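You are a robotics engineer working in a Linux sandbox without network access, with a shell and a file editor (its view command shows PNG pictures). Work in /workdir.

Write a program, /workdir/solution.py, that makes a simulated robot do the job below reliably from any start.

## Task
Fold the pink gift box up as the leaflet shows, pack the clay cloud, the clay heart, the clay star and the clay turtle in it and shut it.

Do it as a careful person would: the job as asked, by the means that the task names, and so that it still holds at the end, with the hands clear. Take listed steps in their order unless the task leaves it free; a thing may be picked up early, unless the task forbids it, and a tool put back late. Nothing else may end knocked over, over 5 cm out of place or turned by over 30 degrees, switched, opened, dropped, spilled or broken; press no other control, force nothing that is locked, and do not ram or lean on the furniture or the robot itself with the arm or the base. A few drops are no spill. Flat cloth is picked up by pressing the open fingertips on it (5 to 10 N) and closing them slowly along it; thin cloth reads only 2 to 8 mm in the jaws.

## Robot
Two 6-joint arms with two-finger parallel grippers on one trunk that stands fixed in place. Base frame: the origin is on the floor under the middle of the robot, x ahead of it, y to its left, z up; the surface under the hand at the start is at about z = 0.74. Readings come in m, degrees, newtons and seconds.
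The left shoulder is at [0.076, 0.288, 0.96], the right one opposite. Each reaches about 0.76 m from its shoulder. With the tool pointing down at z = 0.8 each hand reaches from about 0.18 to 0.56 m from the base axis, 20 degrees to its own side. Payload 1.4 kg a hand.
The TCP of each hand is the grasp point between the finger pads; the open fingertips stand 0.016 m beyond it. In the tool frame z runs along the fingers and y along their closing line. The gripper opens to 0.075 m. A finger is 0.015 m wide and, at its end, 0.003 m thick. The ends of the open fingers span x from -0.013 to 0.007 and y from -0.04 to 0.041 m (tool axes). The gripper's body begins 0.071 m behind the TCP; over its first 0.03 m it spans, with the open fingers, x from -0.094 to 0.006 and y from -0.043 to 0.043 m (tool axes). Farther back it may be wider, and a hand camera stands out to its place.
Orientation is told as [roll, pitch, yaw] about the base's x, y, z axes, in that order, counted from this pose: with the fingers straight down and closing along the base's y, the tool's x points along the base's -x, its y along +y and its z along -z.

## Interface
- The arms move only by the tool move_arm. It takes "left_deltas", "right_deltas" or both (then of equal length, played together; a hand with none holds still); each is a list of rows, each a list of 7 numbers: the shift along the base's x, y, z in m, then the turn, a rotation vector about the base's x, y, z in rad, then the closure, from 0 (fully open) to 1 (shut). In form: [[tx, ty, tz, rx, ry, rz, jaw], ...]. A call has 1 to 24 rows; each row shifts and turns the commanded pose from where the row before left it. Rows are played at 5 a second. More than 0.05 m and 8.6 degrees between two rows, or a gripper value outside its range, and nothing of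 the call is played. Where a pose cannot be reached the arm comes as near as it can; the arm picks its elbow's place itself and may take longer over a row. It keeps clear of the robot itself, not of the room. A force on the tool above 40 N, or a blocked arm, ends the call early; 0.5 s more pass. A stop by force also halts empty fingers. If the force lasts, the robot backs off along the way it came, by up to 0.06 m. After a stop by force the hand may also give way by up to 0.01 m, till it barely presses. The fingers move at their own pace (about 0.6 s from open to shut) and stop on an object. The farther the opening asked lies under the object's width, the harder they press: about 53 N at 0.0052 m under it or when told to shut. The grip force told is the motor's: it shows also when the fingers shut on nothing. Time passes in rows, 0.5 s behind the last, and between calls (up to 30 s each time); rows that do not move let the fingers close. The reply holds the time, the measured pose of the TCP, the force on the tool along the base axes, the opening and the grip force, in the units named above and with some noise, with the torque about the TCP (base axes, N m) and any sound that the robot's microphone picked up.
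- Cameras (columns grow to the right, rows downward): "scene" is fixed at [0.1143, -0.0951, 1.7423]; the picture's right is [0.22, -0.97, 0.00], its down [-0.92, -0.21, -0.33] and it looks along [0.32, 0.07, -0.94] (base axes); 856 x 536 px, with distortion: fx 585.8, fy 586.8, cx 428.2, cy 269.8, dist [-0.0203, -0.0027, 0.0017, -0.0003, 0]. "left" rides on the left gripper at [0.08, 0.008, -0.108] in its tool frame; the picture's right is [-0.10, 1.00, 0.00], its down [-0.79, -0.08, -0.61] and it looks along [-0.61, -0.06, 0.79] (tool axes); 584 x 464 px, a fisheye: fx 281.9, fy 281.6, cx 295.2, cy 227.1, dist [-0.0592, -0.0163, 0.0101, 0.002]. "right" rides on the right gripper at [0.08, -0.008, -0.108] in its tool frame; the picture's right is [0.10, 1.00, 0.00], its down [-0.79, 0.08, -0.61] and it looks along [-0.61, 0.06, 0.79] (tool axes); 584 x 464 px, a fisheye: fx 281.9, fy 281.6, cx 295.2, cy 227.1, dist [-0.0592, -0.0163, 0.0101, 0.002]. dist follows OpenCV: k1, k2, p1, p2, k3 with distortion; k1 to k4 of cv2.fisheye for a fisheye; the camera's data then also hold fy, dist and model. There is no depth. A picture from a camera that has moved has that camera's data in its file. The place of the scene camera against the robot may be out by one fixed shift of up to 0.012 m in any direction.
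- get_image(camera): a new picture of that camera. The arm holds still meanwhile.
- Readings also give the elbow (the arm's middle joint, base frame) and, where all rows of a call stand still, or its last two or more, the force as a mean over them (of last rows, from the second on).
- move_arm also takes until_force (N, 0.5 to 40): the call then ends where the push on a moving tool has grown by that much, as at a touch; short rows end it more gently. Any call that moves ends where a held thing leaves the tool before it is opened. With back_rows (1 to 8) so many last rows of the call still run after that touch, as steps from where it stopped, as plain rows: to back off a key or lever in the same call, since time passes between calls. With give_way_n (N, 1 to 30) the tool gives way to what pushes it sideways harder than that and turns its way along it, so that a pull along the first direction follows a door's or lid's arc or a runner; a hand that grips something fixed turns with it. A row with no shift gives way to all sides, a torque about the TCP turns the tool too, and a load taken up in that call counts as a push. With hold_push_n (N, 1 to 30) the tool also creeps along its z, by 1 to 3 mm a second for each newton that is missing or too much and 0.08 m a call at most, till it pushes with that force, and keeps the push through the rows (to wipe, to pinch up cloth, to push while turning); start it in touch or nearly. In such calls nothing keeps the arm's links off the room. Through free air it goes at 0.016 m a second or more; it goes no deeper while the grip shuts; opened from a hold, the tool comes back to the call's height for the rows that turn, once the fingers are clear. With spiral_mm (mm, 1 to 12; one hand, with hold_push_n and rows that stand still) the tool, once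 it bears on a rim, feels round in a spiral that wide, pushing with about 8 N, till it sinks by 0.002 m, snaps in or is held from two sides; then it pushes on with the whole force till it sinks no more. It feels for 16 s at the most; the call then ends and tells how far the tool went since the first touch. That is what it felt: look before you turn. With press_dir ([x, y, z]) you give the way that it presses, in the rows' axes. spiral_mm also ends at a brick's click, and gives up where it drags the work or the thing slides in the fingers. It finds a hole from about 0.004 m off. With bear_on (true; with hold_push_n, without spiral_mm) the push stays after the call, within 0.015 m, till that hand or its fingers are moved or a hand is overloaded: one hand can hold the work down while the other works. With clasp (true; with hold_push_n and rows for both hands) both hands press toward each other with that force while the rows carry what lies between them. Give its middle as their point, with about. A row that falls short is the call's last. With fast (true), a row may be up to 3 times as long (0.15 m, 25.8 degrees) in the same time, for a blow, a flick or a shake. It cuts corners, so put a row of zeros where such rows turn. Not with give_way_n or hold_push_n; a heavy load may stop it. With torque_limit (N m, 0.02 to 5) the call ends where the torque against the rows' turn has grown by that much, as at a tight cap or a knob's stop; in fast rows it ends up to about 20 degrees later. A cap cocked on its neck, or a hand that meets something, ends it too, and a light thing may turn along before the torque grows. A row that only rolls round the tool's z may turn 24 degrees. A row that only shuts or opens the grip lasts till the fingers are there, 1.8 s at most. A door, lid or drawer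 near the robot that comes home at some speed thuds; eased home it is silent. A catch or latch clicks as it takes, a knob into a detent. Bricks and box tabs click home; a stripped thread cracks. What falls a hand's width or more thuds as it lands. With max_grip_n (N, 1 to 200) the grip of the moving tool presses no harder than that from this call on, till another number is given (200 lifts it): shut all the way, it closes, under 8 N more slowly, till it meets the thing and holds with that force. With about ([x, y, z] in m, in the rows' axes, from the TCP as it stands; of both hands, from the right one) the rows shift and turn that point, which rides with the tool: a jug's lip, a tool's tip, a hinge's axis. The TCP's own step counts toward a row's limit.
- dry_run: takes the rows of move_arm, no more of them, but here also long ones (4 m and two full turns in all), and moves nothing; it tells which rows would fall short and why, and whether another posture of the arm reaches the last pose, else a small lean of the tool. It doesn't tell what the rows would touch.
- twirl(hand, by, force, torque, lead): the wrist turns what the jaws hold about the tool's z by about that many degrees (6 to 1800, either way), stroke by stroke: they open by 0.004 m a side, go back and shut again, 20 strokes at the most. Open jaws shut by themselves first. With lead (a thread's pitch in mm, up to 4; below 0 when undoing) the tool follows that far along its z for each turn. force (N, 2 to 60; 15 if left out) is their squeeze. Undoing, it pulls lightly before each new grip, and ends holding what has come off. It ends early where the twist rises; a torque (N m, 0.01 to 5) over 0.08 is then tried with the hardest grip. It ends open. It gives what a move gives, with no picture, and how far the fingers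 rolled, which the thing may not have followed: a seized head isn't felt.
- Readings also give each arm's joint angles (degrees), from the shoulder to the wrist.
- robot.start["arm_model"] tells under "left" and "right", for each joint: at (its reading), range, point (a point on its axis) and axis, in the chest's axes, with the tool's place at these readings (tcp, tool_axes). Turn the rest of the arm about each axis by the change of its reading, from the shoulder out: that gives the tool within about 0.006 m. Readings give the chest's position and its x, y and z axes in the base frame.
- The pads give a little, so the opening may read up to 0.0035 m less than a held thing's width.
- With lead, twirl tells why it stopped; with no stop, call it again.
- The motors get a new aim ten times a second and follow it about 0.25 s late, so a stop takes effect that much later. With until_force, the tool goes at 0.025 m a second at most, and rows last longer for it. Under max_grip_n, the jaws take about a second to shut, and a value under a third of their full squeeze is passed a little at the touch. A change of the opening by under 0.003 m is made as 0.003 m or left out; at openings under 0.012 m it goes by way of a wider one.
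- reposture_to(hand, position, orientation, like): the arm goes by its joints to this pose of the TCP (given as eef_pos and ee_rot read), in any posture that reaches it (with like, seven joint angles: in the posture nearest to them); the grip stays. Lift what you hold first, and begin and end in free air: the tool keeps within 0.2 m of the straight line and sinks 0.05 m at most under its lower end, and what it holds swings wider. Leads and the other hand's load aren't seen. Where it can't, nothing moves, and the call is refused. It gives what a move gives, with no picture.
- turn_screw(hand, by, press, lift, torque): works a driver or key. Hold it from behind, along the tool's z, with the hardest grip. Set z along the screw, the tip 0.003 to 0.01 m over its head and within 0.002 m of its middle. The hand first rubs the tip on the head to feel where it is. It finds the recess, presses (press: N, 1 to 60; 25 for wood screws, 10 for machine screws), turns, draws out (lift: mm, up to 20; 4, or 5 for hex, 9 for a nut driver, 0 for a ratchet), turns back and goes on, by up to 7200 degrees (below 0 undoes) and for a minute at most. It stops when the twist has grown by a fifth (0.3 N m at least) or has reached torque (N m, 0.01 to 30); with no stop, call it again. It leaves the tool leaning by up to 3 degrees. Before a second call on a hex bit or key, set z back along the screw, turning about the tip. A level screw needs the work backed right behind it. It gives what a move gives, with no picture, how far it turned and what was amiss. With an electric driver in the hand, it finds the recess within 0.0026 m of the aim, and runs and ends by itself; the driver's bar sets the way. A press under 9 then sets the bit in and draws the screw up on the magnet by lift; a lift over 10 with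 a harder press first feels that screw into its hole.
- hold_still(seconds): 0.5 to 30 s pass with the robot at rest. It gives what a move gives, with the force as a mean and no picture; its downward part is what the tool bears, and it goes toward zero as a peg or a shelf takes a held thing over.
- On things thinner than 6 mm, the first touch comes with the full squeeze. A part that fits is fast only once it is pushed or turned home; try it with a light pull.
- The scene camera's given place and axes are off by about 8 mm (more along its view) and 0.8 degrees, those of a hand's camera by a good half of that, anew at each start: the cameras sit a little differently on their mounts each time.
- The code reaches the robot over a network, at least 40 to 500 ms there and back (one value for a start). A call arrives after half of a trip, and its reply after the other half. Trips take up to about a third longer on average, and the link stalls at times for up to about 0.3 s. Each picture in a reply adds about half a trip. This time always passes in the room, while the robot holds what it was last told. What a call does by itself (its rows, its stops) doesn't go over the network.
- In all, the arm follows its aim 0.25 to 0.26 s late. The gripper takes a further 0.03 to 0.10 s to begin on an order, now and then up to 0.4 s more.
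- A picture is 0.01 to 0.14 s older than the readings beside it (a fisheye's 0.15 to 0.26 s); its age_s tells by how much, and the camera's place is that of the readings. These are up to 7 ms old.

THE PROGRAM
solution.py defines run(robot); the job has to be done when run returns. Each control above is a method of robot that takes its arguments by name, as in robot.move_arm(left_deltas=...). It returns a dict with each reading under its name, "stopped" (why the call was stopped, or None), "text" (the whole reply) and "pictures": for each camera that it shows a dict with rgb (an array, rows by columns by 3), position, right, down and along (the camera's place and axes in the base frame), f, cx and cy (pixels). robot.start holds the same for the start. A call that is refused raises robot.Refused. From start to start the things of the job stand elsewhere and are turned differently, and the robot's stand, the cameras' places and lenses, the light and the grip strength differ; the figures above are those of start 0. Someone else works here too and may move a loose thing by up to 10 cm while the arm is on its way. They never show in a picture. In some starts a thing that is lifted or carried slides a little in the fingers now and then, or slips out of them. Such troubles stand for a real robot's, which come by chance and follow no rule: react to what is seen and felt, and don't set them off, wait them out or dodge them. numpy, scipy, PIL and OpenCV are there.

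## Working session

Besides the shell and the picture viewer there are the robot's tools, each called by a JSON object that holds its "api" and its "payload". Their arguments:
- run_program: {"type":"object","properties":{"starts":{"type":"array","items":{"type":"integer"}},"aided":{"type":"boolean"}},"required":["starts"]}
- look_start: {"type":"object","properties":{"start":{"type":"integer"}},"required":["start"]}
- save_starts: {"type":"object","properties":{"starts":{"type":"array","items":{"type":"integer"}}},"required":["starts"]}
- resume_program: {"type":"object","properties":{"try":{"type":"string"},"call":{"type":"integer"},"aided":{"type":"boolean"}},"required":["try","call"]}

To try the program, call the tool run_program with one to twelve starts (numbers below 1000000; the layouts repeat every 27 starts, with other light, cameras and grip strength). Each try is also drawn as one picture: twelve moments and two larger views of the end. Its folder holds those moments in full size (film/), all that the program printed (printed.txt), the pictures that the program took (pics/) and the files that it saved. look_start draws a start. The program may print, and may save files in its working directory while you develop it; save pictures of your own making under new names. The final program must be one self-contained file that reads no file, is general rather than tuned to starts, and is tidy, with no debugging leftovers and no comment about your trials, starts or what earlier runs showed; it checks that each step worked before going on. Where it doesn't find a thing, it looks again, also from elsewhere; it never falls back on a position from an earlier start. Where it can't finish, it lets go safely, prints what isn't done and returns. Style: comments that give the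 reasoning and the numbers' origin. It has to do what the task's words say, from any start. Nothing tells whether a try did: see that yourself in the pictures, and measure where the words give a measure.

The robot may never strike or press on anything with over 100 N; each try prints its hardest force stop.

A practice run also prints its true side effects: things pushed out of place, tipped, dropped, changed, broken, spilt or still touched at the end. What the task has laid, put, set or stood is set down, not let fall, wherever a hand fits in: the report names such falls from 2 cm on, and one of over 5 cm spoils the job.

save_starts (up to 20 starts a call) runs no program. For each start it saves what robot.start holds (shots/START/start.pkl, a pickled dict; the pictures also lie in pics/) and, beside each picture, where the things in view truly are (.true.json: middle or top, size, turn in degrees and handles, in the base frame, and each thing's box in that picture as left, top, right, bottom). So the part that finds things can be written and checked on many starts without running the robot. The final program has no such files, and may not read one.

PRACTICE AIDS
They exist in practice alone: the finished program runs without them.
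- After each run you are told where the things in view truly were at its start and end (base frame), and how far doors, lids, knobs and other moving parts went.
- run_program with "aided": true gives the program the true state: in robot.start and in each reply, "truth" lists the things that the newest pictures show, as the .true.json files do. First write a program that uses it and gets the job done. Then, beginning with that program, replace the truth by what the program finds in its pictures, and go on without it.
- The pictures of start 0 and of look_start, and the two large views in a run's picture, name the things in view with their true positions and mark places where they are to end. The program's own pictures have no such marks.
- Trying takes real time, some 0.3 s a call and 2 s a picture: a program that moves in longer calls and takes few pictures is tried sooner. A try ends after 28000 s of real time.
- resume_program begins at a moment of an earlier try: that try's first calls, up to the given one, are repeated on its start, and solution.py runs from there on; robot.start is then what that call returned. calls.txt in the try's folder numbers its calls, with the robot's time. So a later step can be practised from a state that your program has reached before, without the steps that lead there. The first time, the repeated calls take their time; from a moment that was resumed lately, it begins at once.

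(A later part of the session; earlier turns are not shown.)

```bash
cd /workdir; cat src/d_sight.py
```

```text
# ---------------------------------------------------------------------------
# Seeing. One Kalman filter holds the card's place and creases together with
# the errors of the arms' readings and of the cameras' places. It is fed with
# the edges of the pink card, which each picture is searched for near where
# the filter expects them.
# ---------------------------------------------------------------------------
PLACE, CREASES = slice(0, 3), slice(3, 17)
TILT = slice(59, 62)  # a hand that holds the light card may lift and tip it a little
# For each hand: lasting errors of the joints, errors of this posture only, and the camera's mount.
ERRORS = {"left": slice(17, 35), "right": slice(35, 53), "scene": slice(53, 59)}
POSTURE = np.radians([0.12, 0.15, 0.15, 0.35, 0.35, 0.35])
HAND_SPREAD = [*np.radians([1.8, 1.2, 1.2, 3.3, 3, 3]), *POSTURE, *[0.0013] * 3, *[0.006] * 3]
SPREAD = np.array([0.015, 0.015, 0.07, *[0.004] * 14, *HAND_SPREAD * 2, *[0.008] * 3, *[0.014] * 3, *[1e-4] * 3])
FIGURE_HEIGHT = 0.018


def lineage(name):
    return [name] + lineage(PANELS[name].parent) if name else []


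CARRIED_BY = np.array([[fold in lineage(name) for fold in FOLDS] for name in NAMES])


def sample(image, pixels, outside):
    return cv2.remap(image.astype("float32"), pixels.astype("float32"), None, cv2.INTER_LINEAR, borderValue=outside)


def twists(axes, pivots):
    """For turns about these axes: the turn, and the speed of the point at the origin."""
    return np.hstack([axes, np.cross(pivots, axes)])


class Picture(View):
    """A picture sorted into pink, unknown (the robot is in the way) and the rest."""

    def __init__(self, picture, arm, blockers):
        super().__init__(picture)
        self.arm, self.joints = arm, arm and arm.joints
        self.errors = ERRORS[arm.name if arm else "scene"]
        rgb = cv2.GaussianBlur(self.rgb.astype("float32"), (0, 0), 0.8)
        self.magenta = rgb @ np.float32([1, -2, 1])
        red, green, blue = np.moveaxis(np.log(rgb + 4), -1, 0)
        # A colour cast trades red for blue, so their sum tells the card (0.39) from the table (0) in any light.
        vivid = np.ptp(rgb, axis=-1) > 14
        self.colours = {"heart": vivid & (red - green > 0.95), "star": vivid & (green - blue > 0.65) & (red > green),
                        "turtle": vivid & (green - red > 0.2) & (green - blue > 0.2),
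                        "cloud": vivid & (blue - red > 0.1) & (green - blue < 0.1)}
        self.pink = vivid & (red + blue - 2 * green > 0.22) & (red - green > 0.18) & ~self.colours["heart"]
        bright = rgb.max(-1)
        coloured = self.pink | np.any(list(self.colours.values()), 0)
        self.dark = (bright < 0.36 * np.percentile(bright, 88)) & ~coloured
        arms = np.zeros(bright.shape, "uint8")
        for *place, radius in moved(blockers, inverse(self.frame)):
            if place[2] > 0.03:
                size = (radius + 0.012) * self.focal[0] / (norm(place) if self.fisheye else place[2])
                cv2.circle(arms, tuple(map(int, self.project(np.array(place)))), int(size), 1, -1)
        self.unknown = self.dark | (arms > 0) & ~coloured

    def fingertips(self, expected):
        """The pixels of the two open fingertips: the top of the black that rises from below."""
        found = []
        for centre in expected:
            steps = np.arange(-30, 30, 0.25)
            patch = sample(self.rgb[..., 0], centre + np.stack(np.meshgrid(steps, steps), -1), 0)
            parts = ndimage.label(patch < np.percentile(patch, [2, 70]).mean())[0]
            rows, columns = np.nonzero(parts == np.bincount(parts[-1], parts[-1] > 0).argmax())
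            found.append(centre + [steps[columns[rows < rows.min() + 8]].mean(), steps[rows.min()]])
        return np.array(found)


class Edges:
    """Where a picture should show pink card end: against the room, or at a cut edge, which shows grey."""

    def __init__(self, card, camera, picture):
        eye, frames = camera[:3, 3], card.onto[EDGE_PANEL]
        face = CARD * (apply(card.into, eye)[EDGE_PANEL, 2] > CARD / 2)
        local = EDGE_POINT + np.where(EDGE_CUT, face, CARD / 2)[:, None] * UP
        points = np.einsum("nij,nj->ni", frames[:, :3, :3], local) + frames[:, :3, 3]
        normals = np.einsum("nij,nj->ni", frames[:, :3, :3], EDGE_NORMAL)
        rays, far = unit(points - eye), norm(points - eye)
        tangents = np.cross(frames[:, :3, 2], normals)
        across = unit(np.cross(tangents, rays))
        across *= np.sign(dot(across, normals))[:, None]
        points = points + across * (CARD / 2 * ~EDGE_CUT)[:, None]  # a crease is round

        def pixels(points):
            return picture.project(apply(inverse(camera), points))

        centres = pixels(points)
        outward = unit(pixels(points + 1e-4 * tangents) - centres + 1e-9)[:, ::-1] * [1, -1]
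        scale = dot(pixels(points + 1e-4 * across) - centres, outward) / 1e-4  # pixels for each m
        outward, scale = outward * np.sign(scale)[:, None], np.abs(scale) + 1e-6
        aside = across * (0.003 + 2.5 / scale.clip(100))[:, None]
        inside, outside = card.ranges(eye, points - aside), card.ranges(eye, points + aside)
        grey = CARD * np.maximum(0, -dot(normals, rays)) * EDGE_CUT * scale
        shown = ((card.ranges(eye, points) > 1 - 0.004 / far) & (inside < np.inf) & ((outside == np.inf) | (grey > 1.6))
                 & ((points - eye) @ camera[:3, 2] > 0.25 * far)
                 & (centres > 2).all(1) & (centres < np.array(picture.pink.shape[::-1]) - 3).all(1))
        self.picture, self.panels, self.free = picture, EDGE_PANEL[shown], outside[shown] == np.inf
        self.centres, self.outward, self.scale, self.grey = centres[shown], outward[shown], scale[shown], grey[shown]
        self.edgeways = np.abs(dot(frames[:, :3, 2], rays))[shown] < 0.2  # such a face is too thin to show its colour
        self.levers = np.hstack([np.cross(points, across), across])[shown] * self.scale[:, None]

    def along(self, image, steps, outside=0):
        return sample(image, self.centres[:, None] + steps[..., None] * self.outward[:, None], outside)

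    def find(self, widths):
        """For each point, how many pixels farther out the likeliest end of pink lies; nan if there is none."""
        picture, most = self.picture, int(2.5 * widths.max()) + 2
        steps = np.arange(-most, most + 1.0)
        drop = self.along(picture.magenta, steps - 1) - self.along(picture.magenta, steps + 1)
        share = drop / np.maximum(self.along(picture.magenta, steps - 2.5), 15)
        beyond = steps + self.grey[:, None] + 4
        fits = ((drop >= np.maximum(np.roll(drop, 1, 1), np.roll(drop, -1, 1))) & (share > 0.2)
                & (self.along(picture.pink, steps - 2.5) > 0.6) & (self.along(picture.unknown, beyond, 1) < 0.4)
                & ((self.along(picture.pink, beyond) < 0.4) | ~self.free[:, None]))
        scores = fits * np.minimum(share, 0.45) * np.exp(-0.5 * (steps / widths[:, None]) ** 2)
        rows, best = np.arange(len(scores)), scores[:, 1:-1].argmax(1) + 1
        before, peak, after = (drop[rows, best + k] for k in (-1, 0, 1))
        fine = np.clip(0.5 * (before - after) / (before - 2 * peak + after - 1e-6), -0.5, 0.5)
        return np.where(scores[rows, best] > 0.01, steps[best] + fine, np.nan)

    def verdict(self):
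        """How many points the picture bears out, and how many it belies."""
        slack = 2.5 + 0.0015 * self.scale
        steps = np.column_stack([-slack, slack + self.grey + 1])
        pink = self.along(self.picture.pink, steps) > 0.5
        known = self.along(self.picture.unknown, steps, 1) < 0.5
        met = np.abs(self.find(np.full(len(slack), 2.5))) < slack
        wrong = known[:, 0] & ~pink[:, 0] & ~self.edgeways | self.free & pink[:, 1]
        lineless = ~self.free & pink.all(1) & (self.grey > 2.5)
        return met.sum(), (wrong & ~met).sum() + 0.5 * (lineless & ~met).sum()


class Figure:
    """A clay figure as seen: its middle, the ground that it covers around that, and how unsure its place is."""
    radius = 0.024

    def __init__(self, place, ground, spread):
        self.place, self.ground, self.spread = place, ground, spread

    def awkwardness(self, yaw):
        """For jaws that close across this yaw: it is best to take it where it is narrow and its flanks are parallel."""
        along, across = (self.ground @ about(UP, yaw))[:, :2].T
        widths = [np.ptp(across[np.abs(along - middle) < 0.004]) if (np.abs(along - middle) < 0.004).any() else 0
                  for middle in (-0.005, 0.005)]
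        return (max(widths) + abs(widths[0] - widths[1])) / 0.1


Fit = collections.namedtuple("Fit", "score right wrong state covariance")


class Sight(Rig):
    def __init__(self, robot):
        super().__init__(robot)
        self.state, self.covariance = np.zeros(len(SPREAD)), np.diag(SPREAD ** 2)
        self.card = None
        self.figures = {}
        self.taken = set()  # names of the figures that are in a hand or packed, and not looked for
        self.leaflet = None
        self.wall = 0.45  # the table's left end may stand at a wall; the left arm's foot needs this much room
        self.holder = None  # how a hand holds the card by a wall, if one does

    @staticmethod
    def card_of(state, flat=False):
        height, *tilt = state[TILT] * (not flat)
        frame = pose(turn([*tilt, 0]) @ about(UP, np.degrees(state[2])), [*state[:2], TABLE + height])
        return Card(frame, dict(zip(FOLDS, np.degrees(state[CREASES]))))

    def camera(self, picture, state=None):
        """The camera's true pose, and how it moves with each of its errors."""
        errors = (self.state if state is None else state)[picture.errors]
        if picture.arm:
            chain = picture.arm.chain
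            tool, points, axes = chain.forward(picture.joints + errors[:6] + errors[6:12])
            moves = [twists(axes, np.array([chain.foot, *points, points[3]]))] * 2
            # The fingertips are seen, so the camera's mount can only be turned about them.
            pivot, mount = tool @ shift(TIP), shift(-TIP) @ picture.arm.mount
        else:
            pivot, mount, moves = picture.frame, np.eye(4), []
        axes = pivot[:3, :3].T
        moves += [np.hstack([0 * axes, axes]), twists(axes, pivot[:3, 3])]
        return pivot @ pose(turn(errors[-3:]), errors[-6:-3]) @ mount, np.vstack(moves)

    def fit(self, picture, mean, covariance):
        """Iterated Kalman update; the search for edges narrows from round to round."""
        state, prior = mean.copy(), np.linalg.inv(covariance)
        for number in range(10):
            card, (camera, moves) = self.card_of(state), self.camera(picture, state)
            edges = Edges(card, camera, picture)
            if len(edges.panels) < 5:
                return Fit(0, 0, 0, mean, covariance)
            hinges = np.array([card.axes(name) for name in FOLDS])
            slopes = np.zeros((len(edges.panels), len(state)))
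            shifts, turns = edges.levers[:, 3:], edges.levers @ twists(np.eye(3), card.frame[:3, 3]).T
            slopes[:, PLACE] = np.column_stack([shifts[:, :2], turns[:, 2]])
            slopes[:, TILT] = np.column_stack([shifts[:, 2], turns[:, :2]])
            slopes[:, CREASES] = edges.levers @ twists(-hinges[:, :3, 1], hinges[:, :3, 3]).T * CARRIED_BY[edges.panels]
            slopes[:, picture.errors] = -edges.levers @ moves.T
            widths = np.clip(np.sqrt(dot(slopes @ covariance, slopes)).clip(max=22) * 1.3 * 0.68 ** number, 1.6, None)
            misses = edges.find(widths)
            found, misses, step = np.isfinite(misses), np.nan_to_num(misses), 0 * state
            # Neighbouring points share their errors, so each counts as three times as unsure as it is.
            noise = 9 * (0.6 ** 2 + (0.0006 * edges.scale) ** 2) + widths ** 2
            for _ in range(4):
                weights = found / noise / (1 + ((misses - slopes @ step) / widths) ** 2) ** 2
                information = prior + slopes.T * weights @ slopes
                step = np.linalg.solve(information, slopes.T @ (weights * misses) + prior @ (mean - state))
            state = state + step
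        right, wrong = Edges(self.card_of(state), self.camera(picture, state)[0], picture).verdict()
        return Fit(right - 2 * wrong, right, wrong, state, np.linalg.inv(information))

    def reset(self, index, value, spread, state=None, covariance=None):
        """The filter's state with some of its parts known anew."""
        state = (self.state if state is None else state).copy()
        covariance = (self.covariance if covariance is None else covariance).copy()
        index = np.arange(len(state))[index]
        covariance[index], covariance[:, index] = 0, 0
        state[index], covariance[index, index] = value, np.square(spread)
        return state, covariance

    def seeds(self, pictures, around, far, turned):
        """The few places within this distance and turn that put most of the card on pink."""
        shape = Card(np.eye(4), self.card.angles if self.card else None)
        points = np.vstack([apply(shape.frames[name], 0.8 * panel.rim[::2] + 0.2 * panel.rim.mean(0))
                            for name, panel in PANELS.items()])
        steps = np.linspace(-far, far, 25)
        places = around + np.array(list(itertools.product(steps, steps, np.arange(-turned, turned + 1, 6))))
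        scores = np.zeros(len(places))
        for picture in pictures:
            worth = cv2.GaussianBlur(np.where(picture.pink, 1.0, -1.5 * ~picture.unknown), (0, 0), 4)
            frames = inverse(self.camera(picture)[0]) @ place_at(*places.T)
            for part in np.array_split(np.arange(len(places)), 1 + len(places) // 3000):
                scores[part] += sample(worth, picture.project(apply(frames[part], points)), 0).sum(1)
        found = []
        for _ in range(3):
            found.append(places[scores.argmax()])
            scores[norm((places - found[-1]) / [0.03, 0.03, 15]) < 1] = -np.inf
        return [place * [1, 1, np.pi / 180] for place in found]

    @staticmethod
    def good(fit):
        return fit.wrong <= 0.16 * fit.right + 2

    def study(self, picture, far=0.12, turned=30):
        """Fits the card to a picture; tells whether it is there as believed, or within this distance and turn."""
        if picture.arm:
            self.state, self.covariance = self.reset(picture.errors.start + np.arange(6, 12), 0, POSTURE)
        self.state, self.covariance = self.reset(TILT, 0, [0.005, 0.05, 0.05] if self.holder else 1e-4)
        best = self.fit_creases(picture, self.state, self.covariance)
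        if not self.good(best):
            fits = [self.fit_creases(picture, *self.reset(PLACE, seed, [0.012, 0.012, 0.07]))
                    for seed in self.seeds([picture], flat_place(self.card.frame), far, turned)]
            best = max([fit for fit in fits if fit.right > 45] + [best], key=lambda fit: fit.score)
        if self.good(best):
            self.state, self.covariance = best.state, best.covariance
            self.card = self.card_of(self.state, flat=True)
        for arm in self.arms:
            arm.offsets = self.state[ERRORS[arm.name]][:12].reshape(2, 6).sum(0)
        return self.good(best)

    def fit_creases(self, picture, *prior):
        """Like fit, but a crease that is all but unknown is tried at several angles."""
        best = self.fit(picture, *prior)
        for index in np.flatnonzero(np.diag(prior[1])[CREASES] > np.radians(20) ** 2) + CREASES.start:
            fits = [self.fit(picture, *self.reset([index], angle, 0.2, *prior))
                    for angle in np.radians(np.arange(0, 101, 20))]
            scores = [fit.score for fit in fits]
            if np.ptp(scores) > 12 and max(scores) > best.score:
                best = fits[np.argmax(scores)]
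                prior = self.reset([index], best.state[index], 0.15, *prior)
        return best

    def believe(self, card, spread=0.003, loose=(), doubt=7):
        """After a deed: the card should now be like this, give or take this far, and some degrees in changed creases."""
        self.state[PLACE] = flat_place(card.frame) * [1, 1, np.pi / 180]
        self.covariance[PLACE, PLACE] += np.diag([1, 1, 60]) * spread ** 2
        for index, name in enumerate(FOLDS, CREASES.start):
            if name in loose or abs(card.angles[name] - self.card.angles[name]) > 0.5:
                self.state, self.covariance = self.reset([index], np.radians(card.angles[name]), np.radians(doubt))
            elif card.angles[name] > 5:
                self.covariance[index, index] += np.radians(0.7) ** 2
        self.card = self.card_of(self.state, flat=True)

    def picture(self, arm, picture=None):
        name = arm.name if arm else "scene"
        if picture is None:
            if arm:
                self.wait(0.5)  # a hand's picture is a quarter of a second old
            picture = self.robot.get_image(camera=name)["pictures"][name]
        return Picture(picture, arm, np.vstack([other.balls() for other in self.arms if other is not arm]))

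    def look(self, arm, strict=True, **search):
        """Looks with a hand's camera, or with the scene's; gives the names of the figures seen."""
        picture = self.picture(arm)
        self.believe(self.card, 0.001)
        found, seen = self.study(picture, **search), self.spot_figures(picture)
        if strict and not found:
            raise Trouble("the card does not look as it should")
        return seen

    def mount_camera(self, arm, pictures):
        """Shifts the camera's mount till the open fingertips are where the pictures show them."""
        tips = TIP + np.array([[0.006, side * (arm.opening / 2 + 0.0025), 0] for side in (1, -1)])
        expected = pictures[0].project(apply(inverse(arm.mount), tips))
        pixels = np.median([picture.fingertips(expected) for picture in pictures], 0)
        rays = pictures[0].rays(pixels) @ arm.mount[:3, :3].T
        across = np.eye(3) - rays[:, :, None] * rays[:, None]
        place = np.linalg.solve(across.sum(0), np.einsum("kij,kj->i", across, tips))
        if norm(place - arm.mount[:3, 3]) < 0.025:
            arm.mount = pose(arm.mount[:3, :3], place)

    def fit_all(self, pictures, state):
        """Learns anew from these pictures; gives their score, how many of them fit, and the filter's state."""
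        covariance, fits = np.diag(SPREAD ** 2), []
        for picture in pictures:
            if picture.arm:
                state, covariance = self.reset(picture.errors.start + np.arange(6, 12), 0, POSTURE, state, covariance)
            fit = self.fit(picture, state, covariance)
            if self.good(fit):
                state, covariance = fit.state, fit.covariance
                fits.append(fit)
        return sum(fit.score for fit in fits), len(fits), state, covariance

    def find_blank(self, pictures):
        """Searches the table for the flat blank, and learns the arms' errors from its known cut."""
        outcomes, seeds = [], []
        for x, y, heading in self.seeds(pictures[:3], np.array([0.4, 0, 0]), 0.24, 177):
            # Turned end for end about a point 0.07 m toward the lid, the blank covers nearly the same ground.
            seeds += [(x, y, heading), (x + 0.14 * np.cos(heading), y + 0.14 * np.sin(heading), heading + np.pi)]
        for seed in seeds:
            outcomes.append(self.fit_all(pictures, self.reset(PLACE, seed, 0, 0 * SPREAD)[0]))
            if outcomes[-1][1] == len(pictures):
                break
        score, count, state, covariance = max(outcomes, key=lambda outcome: outcome[0])
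        if count < 0.7 * len(pictures) or score < 300:
            raise Trouble("the flat blank is not to be seen")
        state[2] = (state[2] + np.pi) % (2 * np.pi) - np.pi
        self.state, self.covariance, self.card = state, covariance, self.card_of(state)
        for arm in self.arms:
            arm.offsets = state[ERRORS[arm.name]][:6].copy()

    def spot_figures(self, picture):
        """Notes the figures that this picture shows better than they were known, or elsewhere; gives their names."""
        camera, seen = self.camera(picture)[0], []

        def on_table(pixels):
            rays = picture.rays(pixels) @ camera[:3, :3].T
            far = (TABLE + FIGURE_HEIGHT / 2 + 0.001 - camera[2, 3]) / np.minimum(rays[:, 2], -1e-3)
            return camera[:3, 3] + far[:, None] * rays, far, rays

        for name, mask in picture.colours.items():
            parts = ndimage.label(ndimage.binary_closing(mask, iterations=2))[0]
            sizes = np.bincount(parts.ravel())
            for part in np.argsort(-sizes[1:])[:4] + 1 if name not in self.taken else ():
                blob = parts == part
                pixels = np.argwhere(blob)[:, ::-1]
                (place,), (far,), (ray,) = on_table([pixels.mean(0)])
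                # From above a figure covers some 10 square cm, from the side 5.
                area = len(pixels) * (far / picture.focal[0]) ** 2
                if len(pixels) < 14 or not 2e-4 < area < 25e-4 or not (0.1 < place[0] < 0.9 and abs(place[1]) < 0.7):
                    continue
                ring = ndimage.binary_dilation(blob, iterations=4) & ~ndimage.binary_dilation(blob)
                hidden = picture.dark[ring].mean() > 0.08 or area < 4.5e-4 or blob[[0, -1]].any() or blob[:, [0, -1]].any()
                spread = 0.001 + 0.012 * far / ray[2] ** 2 + 0.012 * hidden
                known = self.figures.get(name)
                if not known or spread < 1.3 * known.spread or norm(place - known.place) > 2 * (spread + known.spread):
                    self.figures[name] = Figure(place, on_table(pixels)[0] - place, spread)
                seen.append(name)
                break
        return seen

    def find_leaflet(self, pictures):
        """Triangulates its print, and gives those points. It stands like a tent, 0.4 m wide; it counts as a block."""
        sift, features, points = cv2.SIFT_create(contrastThreshold=0.02), [], [np.zeros((0, 3))]
        for picture in pictures:
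            mask = ~ndimage.binary_dilation(ndimage.binary_opening(picture.unknown, iterations=3), iterations=5)
            spots, marks = sift.detectAndCompute(cv2.cvtColor(picture.rgb, cv2.COLOR_RGB2GRAY), mask.astype("uint8"))
            if len(spots) > 10:
                camera = self.camera(picture)[0]
                features.append((camera[:3, 3], picture.rays([spot.pt for spot in spots]) @ camera[:3, :3].T, marks))
        for (a, rays, marks), (b, others, more) in itertools.combinations(features, 2):
            # Only rays that lie in one plane with both cameras can meet.
            unlike = cdist(marks, more) + 1e4 * (np.abs(unit(np.cross(b - a, rays)) @ others.T) > 0.02)
            first, second = np.sort(unlike, 1)[:, :2].T
            matched = (first < 0.7 * second) & (first < 230)
            rays, others = rays[matched], others[unlike.argmin(1)[matched]]
            normals = np.cross(rays, others)
            far = dot(np.cross(b - a, others), normals) / (dot(normals, normals) + 1e-12)
            points.append((a + far[:, None] * rays)[(far > 0.1) & (norm(normals) > 0.15)])
        points = np.vstack(points)
        points = points[((points > [0.36, -0.8, TABLE + 0.02]) & (points < [1.15, 0.8, TABLE + 0.3])).all(1)]
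        chance, best = np.random.default_rng(0), np.zeros((0, 3))
        for _ in range(400 * (len(points) > 20)):
            a, b, c = points[chance.choice(len(points), 3, replace=False)]
            normal = unit(np.cross(b - a, c - a) + 1e-12)
            near = points[(np.abs((points - a) @ normal) < 0.012) & (norm(points - a) < 0.45)]
            if abs(normal[2]) < 0.6 and len(near) > len(best):
                best = near
        best = best[(cdist(best, best) < 0.05).sum(1) > 3]
        if len(best) < 20:
            return best[:0]
        normal = np.linalg.svd(best - best.mean(0), full_matrices=False)[2][2]
        normal *= -np.sign(normal[2])  # the board leans back
        axes = np.array([unit(normal[:2]), unit(normal[1::-1] * [-1, 1])])
        foot = (best.mean(0) @ normal - TABLE * normal[2]) / norm(normal[:2])
        along = best[:, :2] @ axes[1]
        offsets = along - along[:, None]
        fitting = (offsets >= 0) & (offsets < 0.43)
        printed = fitting[fitting.sum(1).argmax()]
        low, high = along[printed].min(), along[printed].max()
        rim = max(0.015, 0.4 - (high - low))
        self.leaflet = axes, np.array([[foot - 0.005, low - rim], [foot + 0.17, high + rim]])
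        return best[printed]

    def from_room(self, points):
        """How far these points are from the wall and from the leaflet, which is 0.29 m high."""
        if self.leaflet is None:
            beside = 0.52 - points[..., 0]  # till it is found, keep to the near half of the table
        else:
            axes, (low, high) = self.leaflet
            local = points[..., :2] @ axes.T
            beside = norm(np.maximum(np.maximum(low - local, local - high), 0))
        return np.minimum(np.maximum(beside, points[..., 2] - TABLE - 0.29), self.wall - points[..., 1])
```

```bash
cd /workdir; cat dev/x_log.py; cat dev/build.sh; cat dev/rl.py; ls runs/059*/ runs/059*/film | head -60
```

```text
# ---- development logging ----
import pickle, builtins, os, traceback, time
np.set_printoptions(suppress=True,linewidth=200,precision=3)
GUARD=globals().get('GUARD',True); LOG=globals().get('LOG','log.txt'); STOP=globals().get('STOP',None); RESUME=globals().get('RESUME',None); SAVE=globals().get('SAVE','')
def log(*a): builtins.print(*a,file=open(LOG,'a'))
def print(*a):
    log(*a)
    if LOG=='log.txt': builtins.print(' '.join(map(str,a))[:130])
TRUE_={'front wall':'front','wall top':'rim','inner wall':'inner','back wall':'back','lid flap':'flap','left lid wing':'left wing','right lid wing':'right wing'}
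def short(k): return ''.join(w[0] for w in k.split()) if ' ' in k else k
def parse(T):
    out={'angles':{},'figs':{}}
    for t in T or ():
        n=t['name']
        if n=='pink gift box': out['place']=np.array([*t['centre'][:2],(t['yaw']+270)%360-180]); out['tilt']=t['tilt']
        elif n.startswith('clay'): out['figs'][n[5:]]=np.array(t['centre'])
        elif 'now' in t: out['angles'][TRUE_.get(n[14:],n[14:])]=t['now']
    return out
class Counted:
    def __init__(s,robot,n=0): s.r=robot; s.n=n; s.start=robot.start; s.Refused=robot.Refused; s.clock=0; s.truth=None; s.moves=[]; s.job=None
    def __getattr__(s,k):
        def f(**kw):
            s.n+=1; r=getattr(s.r,k)(**kw); s.clock=r.get('clock',s.clock)
            if k=='get_image': s.truth=r.get('truth'); s.pic={a:b for a,b in r['pictures'][kw['camera']].items() if a!='rgb' or SAVE}
            elif k!='dry_run':
                ex={a:b for a,b in r.items() if not a.startswith(('left_','right_','chest','left joints','right joints')) and a not in('text','clock','truth','pictures','stops so far') and not a.startswith(('stopped in','head pan','hardest press')) and b}
                if ex: log('   !!',s.n,str(ex)[:300])
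                fr=[f.name for f in traceback.extract_stack()[:-1] if f.name not in('play','move','work','run','<lambda>','f','<module>')][-3:]
                s.moves.append(dict(n=s.n,clock=s.clock,by=fr,r={a:b for a,b in r.items() if a.startswith(('left_','right_'))},card=s.job.card and (s.job.card.frame,s.job.card.angles),aim={a.name:(a.aim.tool,a.force,a.point,a.wanted_opening,a.offsets) for a in s.job.arms}))
            return r
        return f
LOOKS=[]
_picture=Sight.picture
def picture(s,arm,pic=None):
    p=_picture(s,arm,pic); r=s.robot; p.truth=parse(r.truth)
    p.entry=dict(n=r.n,cam=arm.name if arm else 'scene',pic=r.pic,truth=p.truth,arms={a.name:(a.joints,a.goal,a.offsets,a.mount,a.opening,a.wanted_opening) for a in s.arms}); LOOKS.append(p.entry); return p
Sight.picture=picture
def errors(s,T):
    d=flat_place(s.card.frame)-T.get('place',flat_place(s.card.frame)); d[2]=(d[2]+180)%360-180
    return d,{k:s.card.angles[k]-v for k,v in T['angles'].items()}
_fit=Sight.fit; FITS=[]
def fit(s,*a): FITS.append(_fit(s,*a)); return FITS[-1]
Sight.fit=fit
_study=Sight.study
def study(s,p,**k):
    p.entry['prior']=(s.state.copy(),s.covariance.copy()); p.entry['held']=bool(s.holder); FITS.clear(); t=time.time(); ok=_study(s,p,**k); T=p.truth; d,da=errors(s,T); p.entry['post']=s.state.copy(); f=max(FITS,key=lambda f:f.score)
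    log('   look',s.robot.n,p.entry['cam'][0],'ok' if ok else 'BAD','%d/%d'%(f.right,f.wrong),*(['x%d'%len(FITS)] if len(FITS)>1 else []),(d*[1e3,1e3,1]).round().astype(int),*(['tilt',T['tilt']] if T.get('tilt',0)>1 else []),' '.join('%s=%.0f%+.0f'%(short(k),T['angles'][k],v) for k,v in da.items() if abs(v)>3.5))
    if GUARD and 'place' in T and T['tilt']<4 and (not ok or norm(d[:2])>.016 or abs(d[2])>5 or max(map(abs,da.values()),default=0)>15):
        log('   GUARD'); s.state,s.covariance=p.entry['prior']; s.state,s.covariance=s.reset(PLACE,T['place']*[1,1,np.pi/180],[.004,.004,.015])
        for k,v in T['angles'].items(): s.state,s.covariance=s.reset([3+FOLDS.index(k)],np.radians(v),.02)
        f=_fit(s,p,s.state,s.covariance); log('   refit %d/%d'%(f.right,f.wrong))
        if f.wrong<.4*f.right: s.state,s.covariance=f.state,f.covariance
        s.card=s.card_of(s.state,True); ok=True
        for a in s.arms: a.offsets=s.state[ERRORS[a.name]][:12].reshape(2,6).sum(0)
    return ok
Sight.study=study
_choose=Worker.choose
def choose(s,*a,**k):
    t=time.time(); p=_choose(s,*a,**k); w,h=p.way,p.helper
    log('   plan',getattr(w,'name',''),w.arm.name,flat_place(p.frame).round(2),'score %.2f'%p.score,h and (h.wall,round(h.cost,2)),'%.1fs'%(time.time()-t)); return p
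Worker.choose=choose
_allows=Worker.robot_allows
def allows(s,*a):
    ok=_allows(s,*a)
    if not ok: log('   refused by dry run')
    return ok
Worker.robot_allows=allows
def peek(s,arm,tag):
    s.robot.get_image(camera=arm.name if arm else 'scene'); T=parse(s.robot.truth); LOOKS.append(dict(n=s.robot.n,cam=arm.name if arm else 'scene',pic=s.robot.pic,truth=T,arms={a.name:(a.joints,a.goal,a.offsets,a.mount,a.opening,a.wanted_opening) for a in s.arms}))
    d,da=errors(s,T); log('   peek',s.robot.n,tag,(d*[1e3,1e3,1]).round().astype(int),'tilt',T.get('tilt'),' '.join('%s=%.0f'%(short(k),v) for k,v in sorted(T['angles'].items()) if abs(v)>3))
if globals().get('PEEK'):
    def wrap(cls,name,when):
        f=getattr(cls,name)
        def g(s,*a,**k):
            if name=='wait':
                f(s,*a,**k)
                if a[0]>=DWELL: peek(s,s.holder and s.other(s.holder.arm) if 'crease' in [x.name for x in traceback.extract_stack()] else s.holder and s.holder.arm,'dwell')
                return
            peek(s,a[0],name); return f(s,*a,**k)
        setattr(cls,name,g)
    wrap(Worker,'clamp',0); wrap(Rig,'wait',1)
if globals().get('STEERPEEK'):
    _steer=Rig.steer
    def steer(s,arm,*a,**k):
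        f=_steer(s,arm,*a,**k); peek(s,arm,'steer'); return f
    Rig.steer=steer
    _loosely=Rig.loosely
    def loosely(s,arm,*a,**k):
        _loosely(s,arm,*a,**k)
        if traceback.extract_stack()[-2].name=='lock': peek(s,arm,'squeeze op %.1f g %.1f'%(arm.opening*1e3,arm.grip))
    Rig.loosely=loosely
    _off=Worker.lift_off
    def off(s,arm):
        if traceback.extract_stack()[-2].name in('lock','shut'): peek(s,arm,'off')
        _off(s,arm)
    Worker.lift_off=off
    _leave=Worker.open_and_leave
    def leave(s,arm):
        if 'front' in [x.name for x in traceback.extract_stack()]: peek(s,arm,'leave')
        _leave(s,arm)
    Worker.open_and_leave=leave
if globals().get('MOVEPEEK'):
    _move=Rig.move
    def move(s,paths,*a,**k):
        _move(s,paths,*a,**k); st=[x.name for x in traceback.extract_stack()[-3:-1]]
        if st[1] in MOVEPEEK or st[1]=='loosely' and st[0] in MOVEPEEK: peek(s,None,'move')
    Rig.move=move
_rebase=Arm.rebase
def rebase(s):
    miss=gap(s.chain.forward(s.goal)[0],s.reading)
    if norm(miss*[1,1,1,.2,.2,.2])>.008: log('   rebase',JOB.robot.n,s.name,(miss[:3]*1e3).round(),np.degrees(miss[3:]).round(1))
    _rebase(s)
Arm.rebase=rebase
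_withdraw=Job.withdraw; TROUBLES=[]
def withdraw(s):
    e=sys.exc_info()
    if e[2]: TROUBLES.append(1); log('   at',s.robot.n,[(f.name,f.lineno) for f in traceback.extract_tb(e[2])[1:]])
    _withdraw(s)
Job.withdraw=withdraw
import sys
_next=Job.next_step
def dump(s): pickle.dump(dict(looks=LOOKS,moves=s.robot.moves),open(SAVE+'log.pkl','wb'))
def next_step(s):
    step=_next(s); r=s.robot; T=parse(r.truth)
    if s.card:
        log('  state',flat_place(s.card.frame).round(3),' '.join('%s=%.0f'%(short(k),a) for k,a in s.card.angles.items() if abs(a)>3))
        if step and ('aside' in step[0] or 'pack' in step[0] or 'first' in step[0]):
            for e in LOOKS: T['figs'].update(e['truth']['figs'])
            log('  figs',' '.join('%s %s%s'%(k,(f.place[:2]*1e3).round().astype(int),((f.place-T['figs'].get(k,f.place))[:2]*1e3).round().astype(int)) for k,f in s.figures.items()))
        if len(LOOKS)==13 and not RESUME: log('  survey',(errors(s,LOOKS[0]['truth'])[0]*[1e3,1e3,1]).round(),'leaflet',s.leaflet and (np.array([s.leaflet[1][0],[s.leaflet[1][0,0],s.leaflet[1][1,1]]])@s.leaflet[0]).ravel().round(2),'left_end %.2f'%s.left_end,[np.degrees(a.offsets).round(1).tolist() for a in s.arms])
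    log('STEP',r.n,'t=%.0f'%r.clock,step and step[0]); dump(s)
    s.robot=None; pickle.dump(s,open(SAVE+'job%d.pkl'%r.n,'wb')) if not SAVE else None; s.robot=r
    if STOP and step and STOP(s,r,step[0]): print('DEV STOP before',step[0]); raise SystemExit_
    return step
Job.next_step=next_step
class Loader(pickle.Unpickler):
    def find_class(s,m,n): return globals()[n] if n in('Job','Arm','Chain','Card','Figure','Way','Stance') else super().find_class(m,n)
def _reduce(s):
    return dict.fromkeys,([],),None
class Saver(pickle.Pickler):
    def persistent_id(s,o): return o.__name__ if isinstance(o,type) and o.__name__ in('Job','Arm','Chain','Card','Figure','Way','Stance') else None
Loader.persistent_load=lambda s,n: globals()[n]
_dump=pickle.dump
class pickle_:
    load=staticmethod(lambda f: Loader(f).load()); dump=staticmethod(lambda o,f: Saver(f).dump(o))
pickle=pickle_
_init=Job.__init__
def init(s,robot):
    global RESUME
    if isinstance(RESUME,list):
        def dist(c):
            L=[m for m in pickle.load(open('/workdir/runs/%s/log.pkl'%c[0],'rb'))['moves'] if m['n']<=c[1]][-1]
            return abs(L['clock']-robot.start['clock'])/100+sum(norm(np.subtract(L['r'][k],robot.start[k])) for k in('left_eef_pos','right_eef_pos'))*10
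        RESUME=min(RESUME,key=dist); log('resumed',RESUME)
    if RESUME:
        s.__dict__.update(pickle.load(open('/workdir/runs/%s/job%d.pkl'%RESUME,'rb')).__dict__); s.robot=Counted(robot,RESUME[1])
        s.fickle=0
        for a in s.arms if not getattr(s,'mid',None) else (): a.doubts=[1,1/2,1/3]
    else: _init(s,Counted(robot))
    s.robot.job=s; globals()['JOB']=s
Job.__init__=init
_lock=Folder.lock
def lock(s,arm,stance):
    r=s.robot; s.mid=(arm,stance); log('MID',r.n); s.robot=None
    if not SAVE: pickle.dump(s,open('job%d.pkl'%r.n,'wb'))
    s.robot=r; s.mid=None; _lock(s,arm,stance)
Folder.lock=lock
_next2=Job.next_step
def next2(s):
    if getattr(s,'mid',None): m=s.mid; return 'rolling the front over',lambda: s.lock(*m),['front','rim','inner']
    return _next2(s)
Job.next_step=next2
_run=run
class SystemExit_(Exception): pass
def run(robot):
    try: _run(robot)
    except SystemExit_: pass
    except Exception: print(traceback.format_exc()[-1200:])
    dump(JOB)
#!/bin/sh
# build.sh [python line with dev settings]   |   build.sh final
cd /workdir; cat src/[a-g]_*.py > solution.py
[ "$1" = final ] || { echo "$1" >> solution.py; cat dev/x_log.py >> solution.py; }
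python3 -m py_compile solution.py
# helpers for real-run logs
import pickle,sys,time,types,glob
for f in sorted(glob.glob('/workdir/src/[a-g]_*.py')): exec(compile(open(f).read(),f,'exec'))
np.set_printoptions(suppress=True,linewidth=200,precision=2)
class Loader(pickle.Unpickler):
    def persistent_load(s,n): return globals()[n]
def load(p): return Loader(open(p,'rb')).load()
def rundir(r): return r if r.startswith('/') else '/workdir/runs/'+r
def logs(r):
    L=load(rundir(r)+'/log.pkl'); F=sorted(glob.glob(rundir(r)+'/pics/*.png'),key=lambda p:int(p.split('/')[-1].split('_')[0]))
    for e,f in zip(L['looks'][::-1],F[::-1]): e['file']=f
    return L
def start(r): return pickle.load(open('/workdir/shots/%d/start.pkl'%(int(r.split('start' if 'start' in r else 'tw')[1])%27),'rb'))
def job(r,n=None):
    ns=sorted(int(p.split('job')[-1][:-4]) for p in glob.glob(rundir(r)+'/job*.pkl')); n=max(k for k in ns if n is None or k<=n)
    return load(rundir(r)+'/job%d.pkl'%n)
def pic(S,r,e):
    for a in S.arms: a.joints,a.goal,a.offsets,mount,a.opening,a.wanted_opening=e['arms'][a.name]
    p=dict(e['pic'])
    if 'rgb' not in p: p['rgb']=cv2.imread(e['file'])[...,::-1].copy()
    P=Picture(p,{'left':S.left,'right':S.right}.get(e['cam']),np.vstack([a.balls() for a in S.arms if a.name!=e['cam']])); P.entry=e; return P
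def draw(S,p,state=None,tag=''):
    state=S.state if state is None else state
    im=p.rgb[...,::-1].copy(); e=Edges(S.card_of(state),S.camera(p,state)[0],p)
    if len(e.panels):
        m=e.find(np.full(len(e.panels),2.5))
        for c,f,x in zip(e.centres,e.free,m): cv2.circle(im,tuple((c*16).astype(int)),18,((0,200,0) if f else (255,128,0)) if abs(x)<2.5 else (0,0,255),-1,cv2.LINE_AA,4)
    im=cv2.resize(im,(584,464)); cv2.putText(im,'%d %s'%(p.entry['n'],tag),(4,18),0,.6,(0,255,255),2); return im
def sheet(ims,path='/workdir/pics/a.jpg',cols=3,scale=1):
    ims=ims+[0*ims[0]]*(-len(ims)%cols); im=np.vstack([np.hstack(ims[i:i+cols]) for i in range(0,len(ims),cols)]); cv2.imwrite(path,cv2.resize(im,None,fx=scale,fy=scale,interpolation=cv2.INTER_AREA))
def show(r,ns,scale=.8,cols=3):
    L=logs(r); ims=[]
    for e in L['looks']:
        if e['n'] in ns:
            S=job(r,max(e['n'],60)) if not r.startswith('/') else Job(types.SimpleNamespace(start=start(r))); p=pic(S,r,e)
            for a in S.arms: a.mount=e['arms'][a.name][3]
            ims.append(draw(S,p,e.get('post',S.state)))
    sheet(ims,scale=scale,cols=cols)
def moves(r,a,b,hand):
    for m in logs(r)['moves']:
        if a<=m['n']<=b:
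            R=m['r']; T,F,pt,op,off=m['aim'][hand]; q=np.radians(R[hand+'_joint angles'] if hand+'_joint angles' in R else R[hand+'_joints'])[Chain.REAL]
            ch=Chain(start(r)['arm_model'][hand],np.array(start(r)['chest position'])); tool=pose(Rotation.from_euler('xyz',R[hand+'_ee_rot'],degrees=True).as_matrix()@TOOL_DOWN,R[hand+'_eef_pos']); tool=ch.forward(ch.solve(tool)[0]+off)[0]
            print(m['n'],'/'.join(m['by'][-2:]),'tip',((apply(tool,TIP)-[0,0,TABLE])*1e3).round(),'off',((apply(tool,TIP)-apply(T,TIP))*1e3).round(),'z',tool[:3,2],'q',np.degrees(q).round(),'F',F.round(),R[hand+'_contact_force'],'op %.1f'%(R[hand+'_opening']*1e3),'g',R[hand+'_gripper_force'])
def fingers(r,a,b,hand,truth=True):
    """both fingertips in the box's true axes (mm)"""
    L=logs(r); ch=Chain(start(r)['arm_model'][hand],np.array(start(r)['chest position']))
    for m in L['moves']:
        if a<=m['n']<=b:
            R=m['r']; T,F,pt,op,off=m['aim'][hand]; tool=pose(Rotation.from_euler('xyz',R[hand+'_ee_rot'],degrees=True).as_matrix()@TOOL_DOWN,R[hand+'_eef_pos']); tool=ch.forward(ch.solve(tool)[0]+off)[0]
            e=([e for e in L['looks'] if 'place' in e['truth']][:1]+[e for e in L['looks'] if e['n']<=m['n'] and 'place' in e['truth']])[-1]; B=inverse(place_at(*e['truth']['place']) if truth else m['card'][0]); o=R[hand+'_opening']
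            f=lambda t,o: sorted([tuple((apply(B@t,TIP+[0,s*o/2,0])*1e3).round().astype(int).tolist()) for s in (1,-1)])
            print(m['n'],m['by'][-1],*f(tool,o),'aim',*f(T,op),'F',(B[:3,:3]@F).round(1),(-B[:3,:3]@R[hand+'_contact_force']).round(1),'op %.1f'%(o*1e3),'g',R[hand+'_gripper_force'])
runs/059_start5/:
calls.txt
film
film.png
job719.pkl
job748.pkl
log.pkl
log.txt
pics
printed.txt
solution.py

runs/059_start5/film:
00_1020s.png
01_1074s.png
02_1074s.png
03_1134s.png
04_1194s.png
05_1194s.png
06_1259s.png
07_1259s.png
08_1320s.png
09_1335s.png
10_1335s.png
11_1349s.png
```

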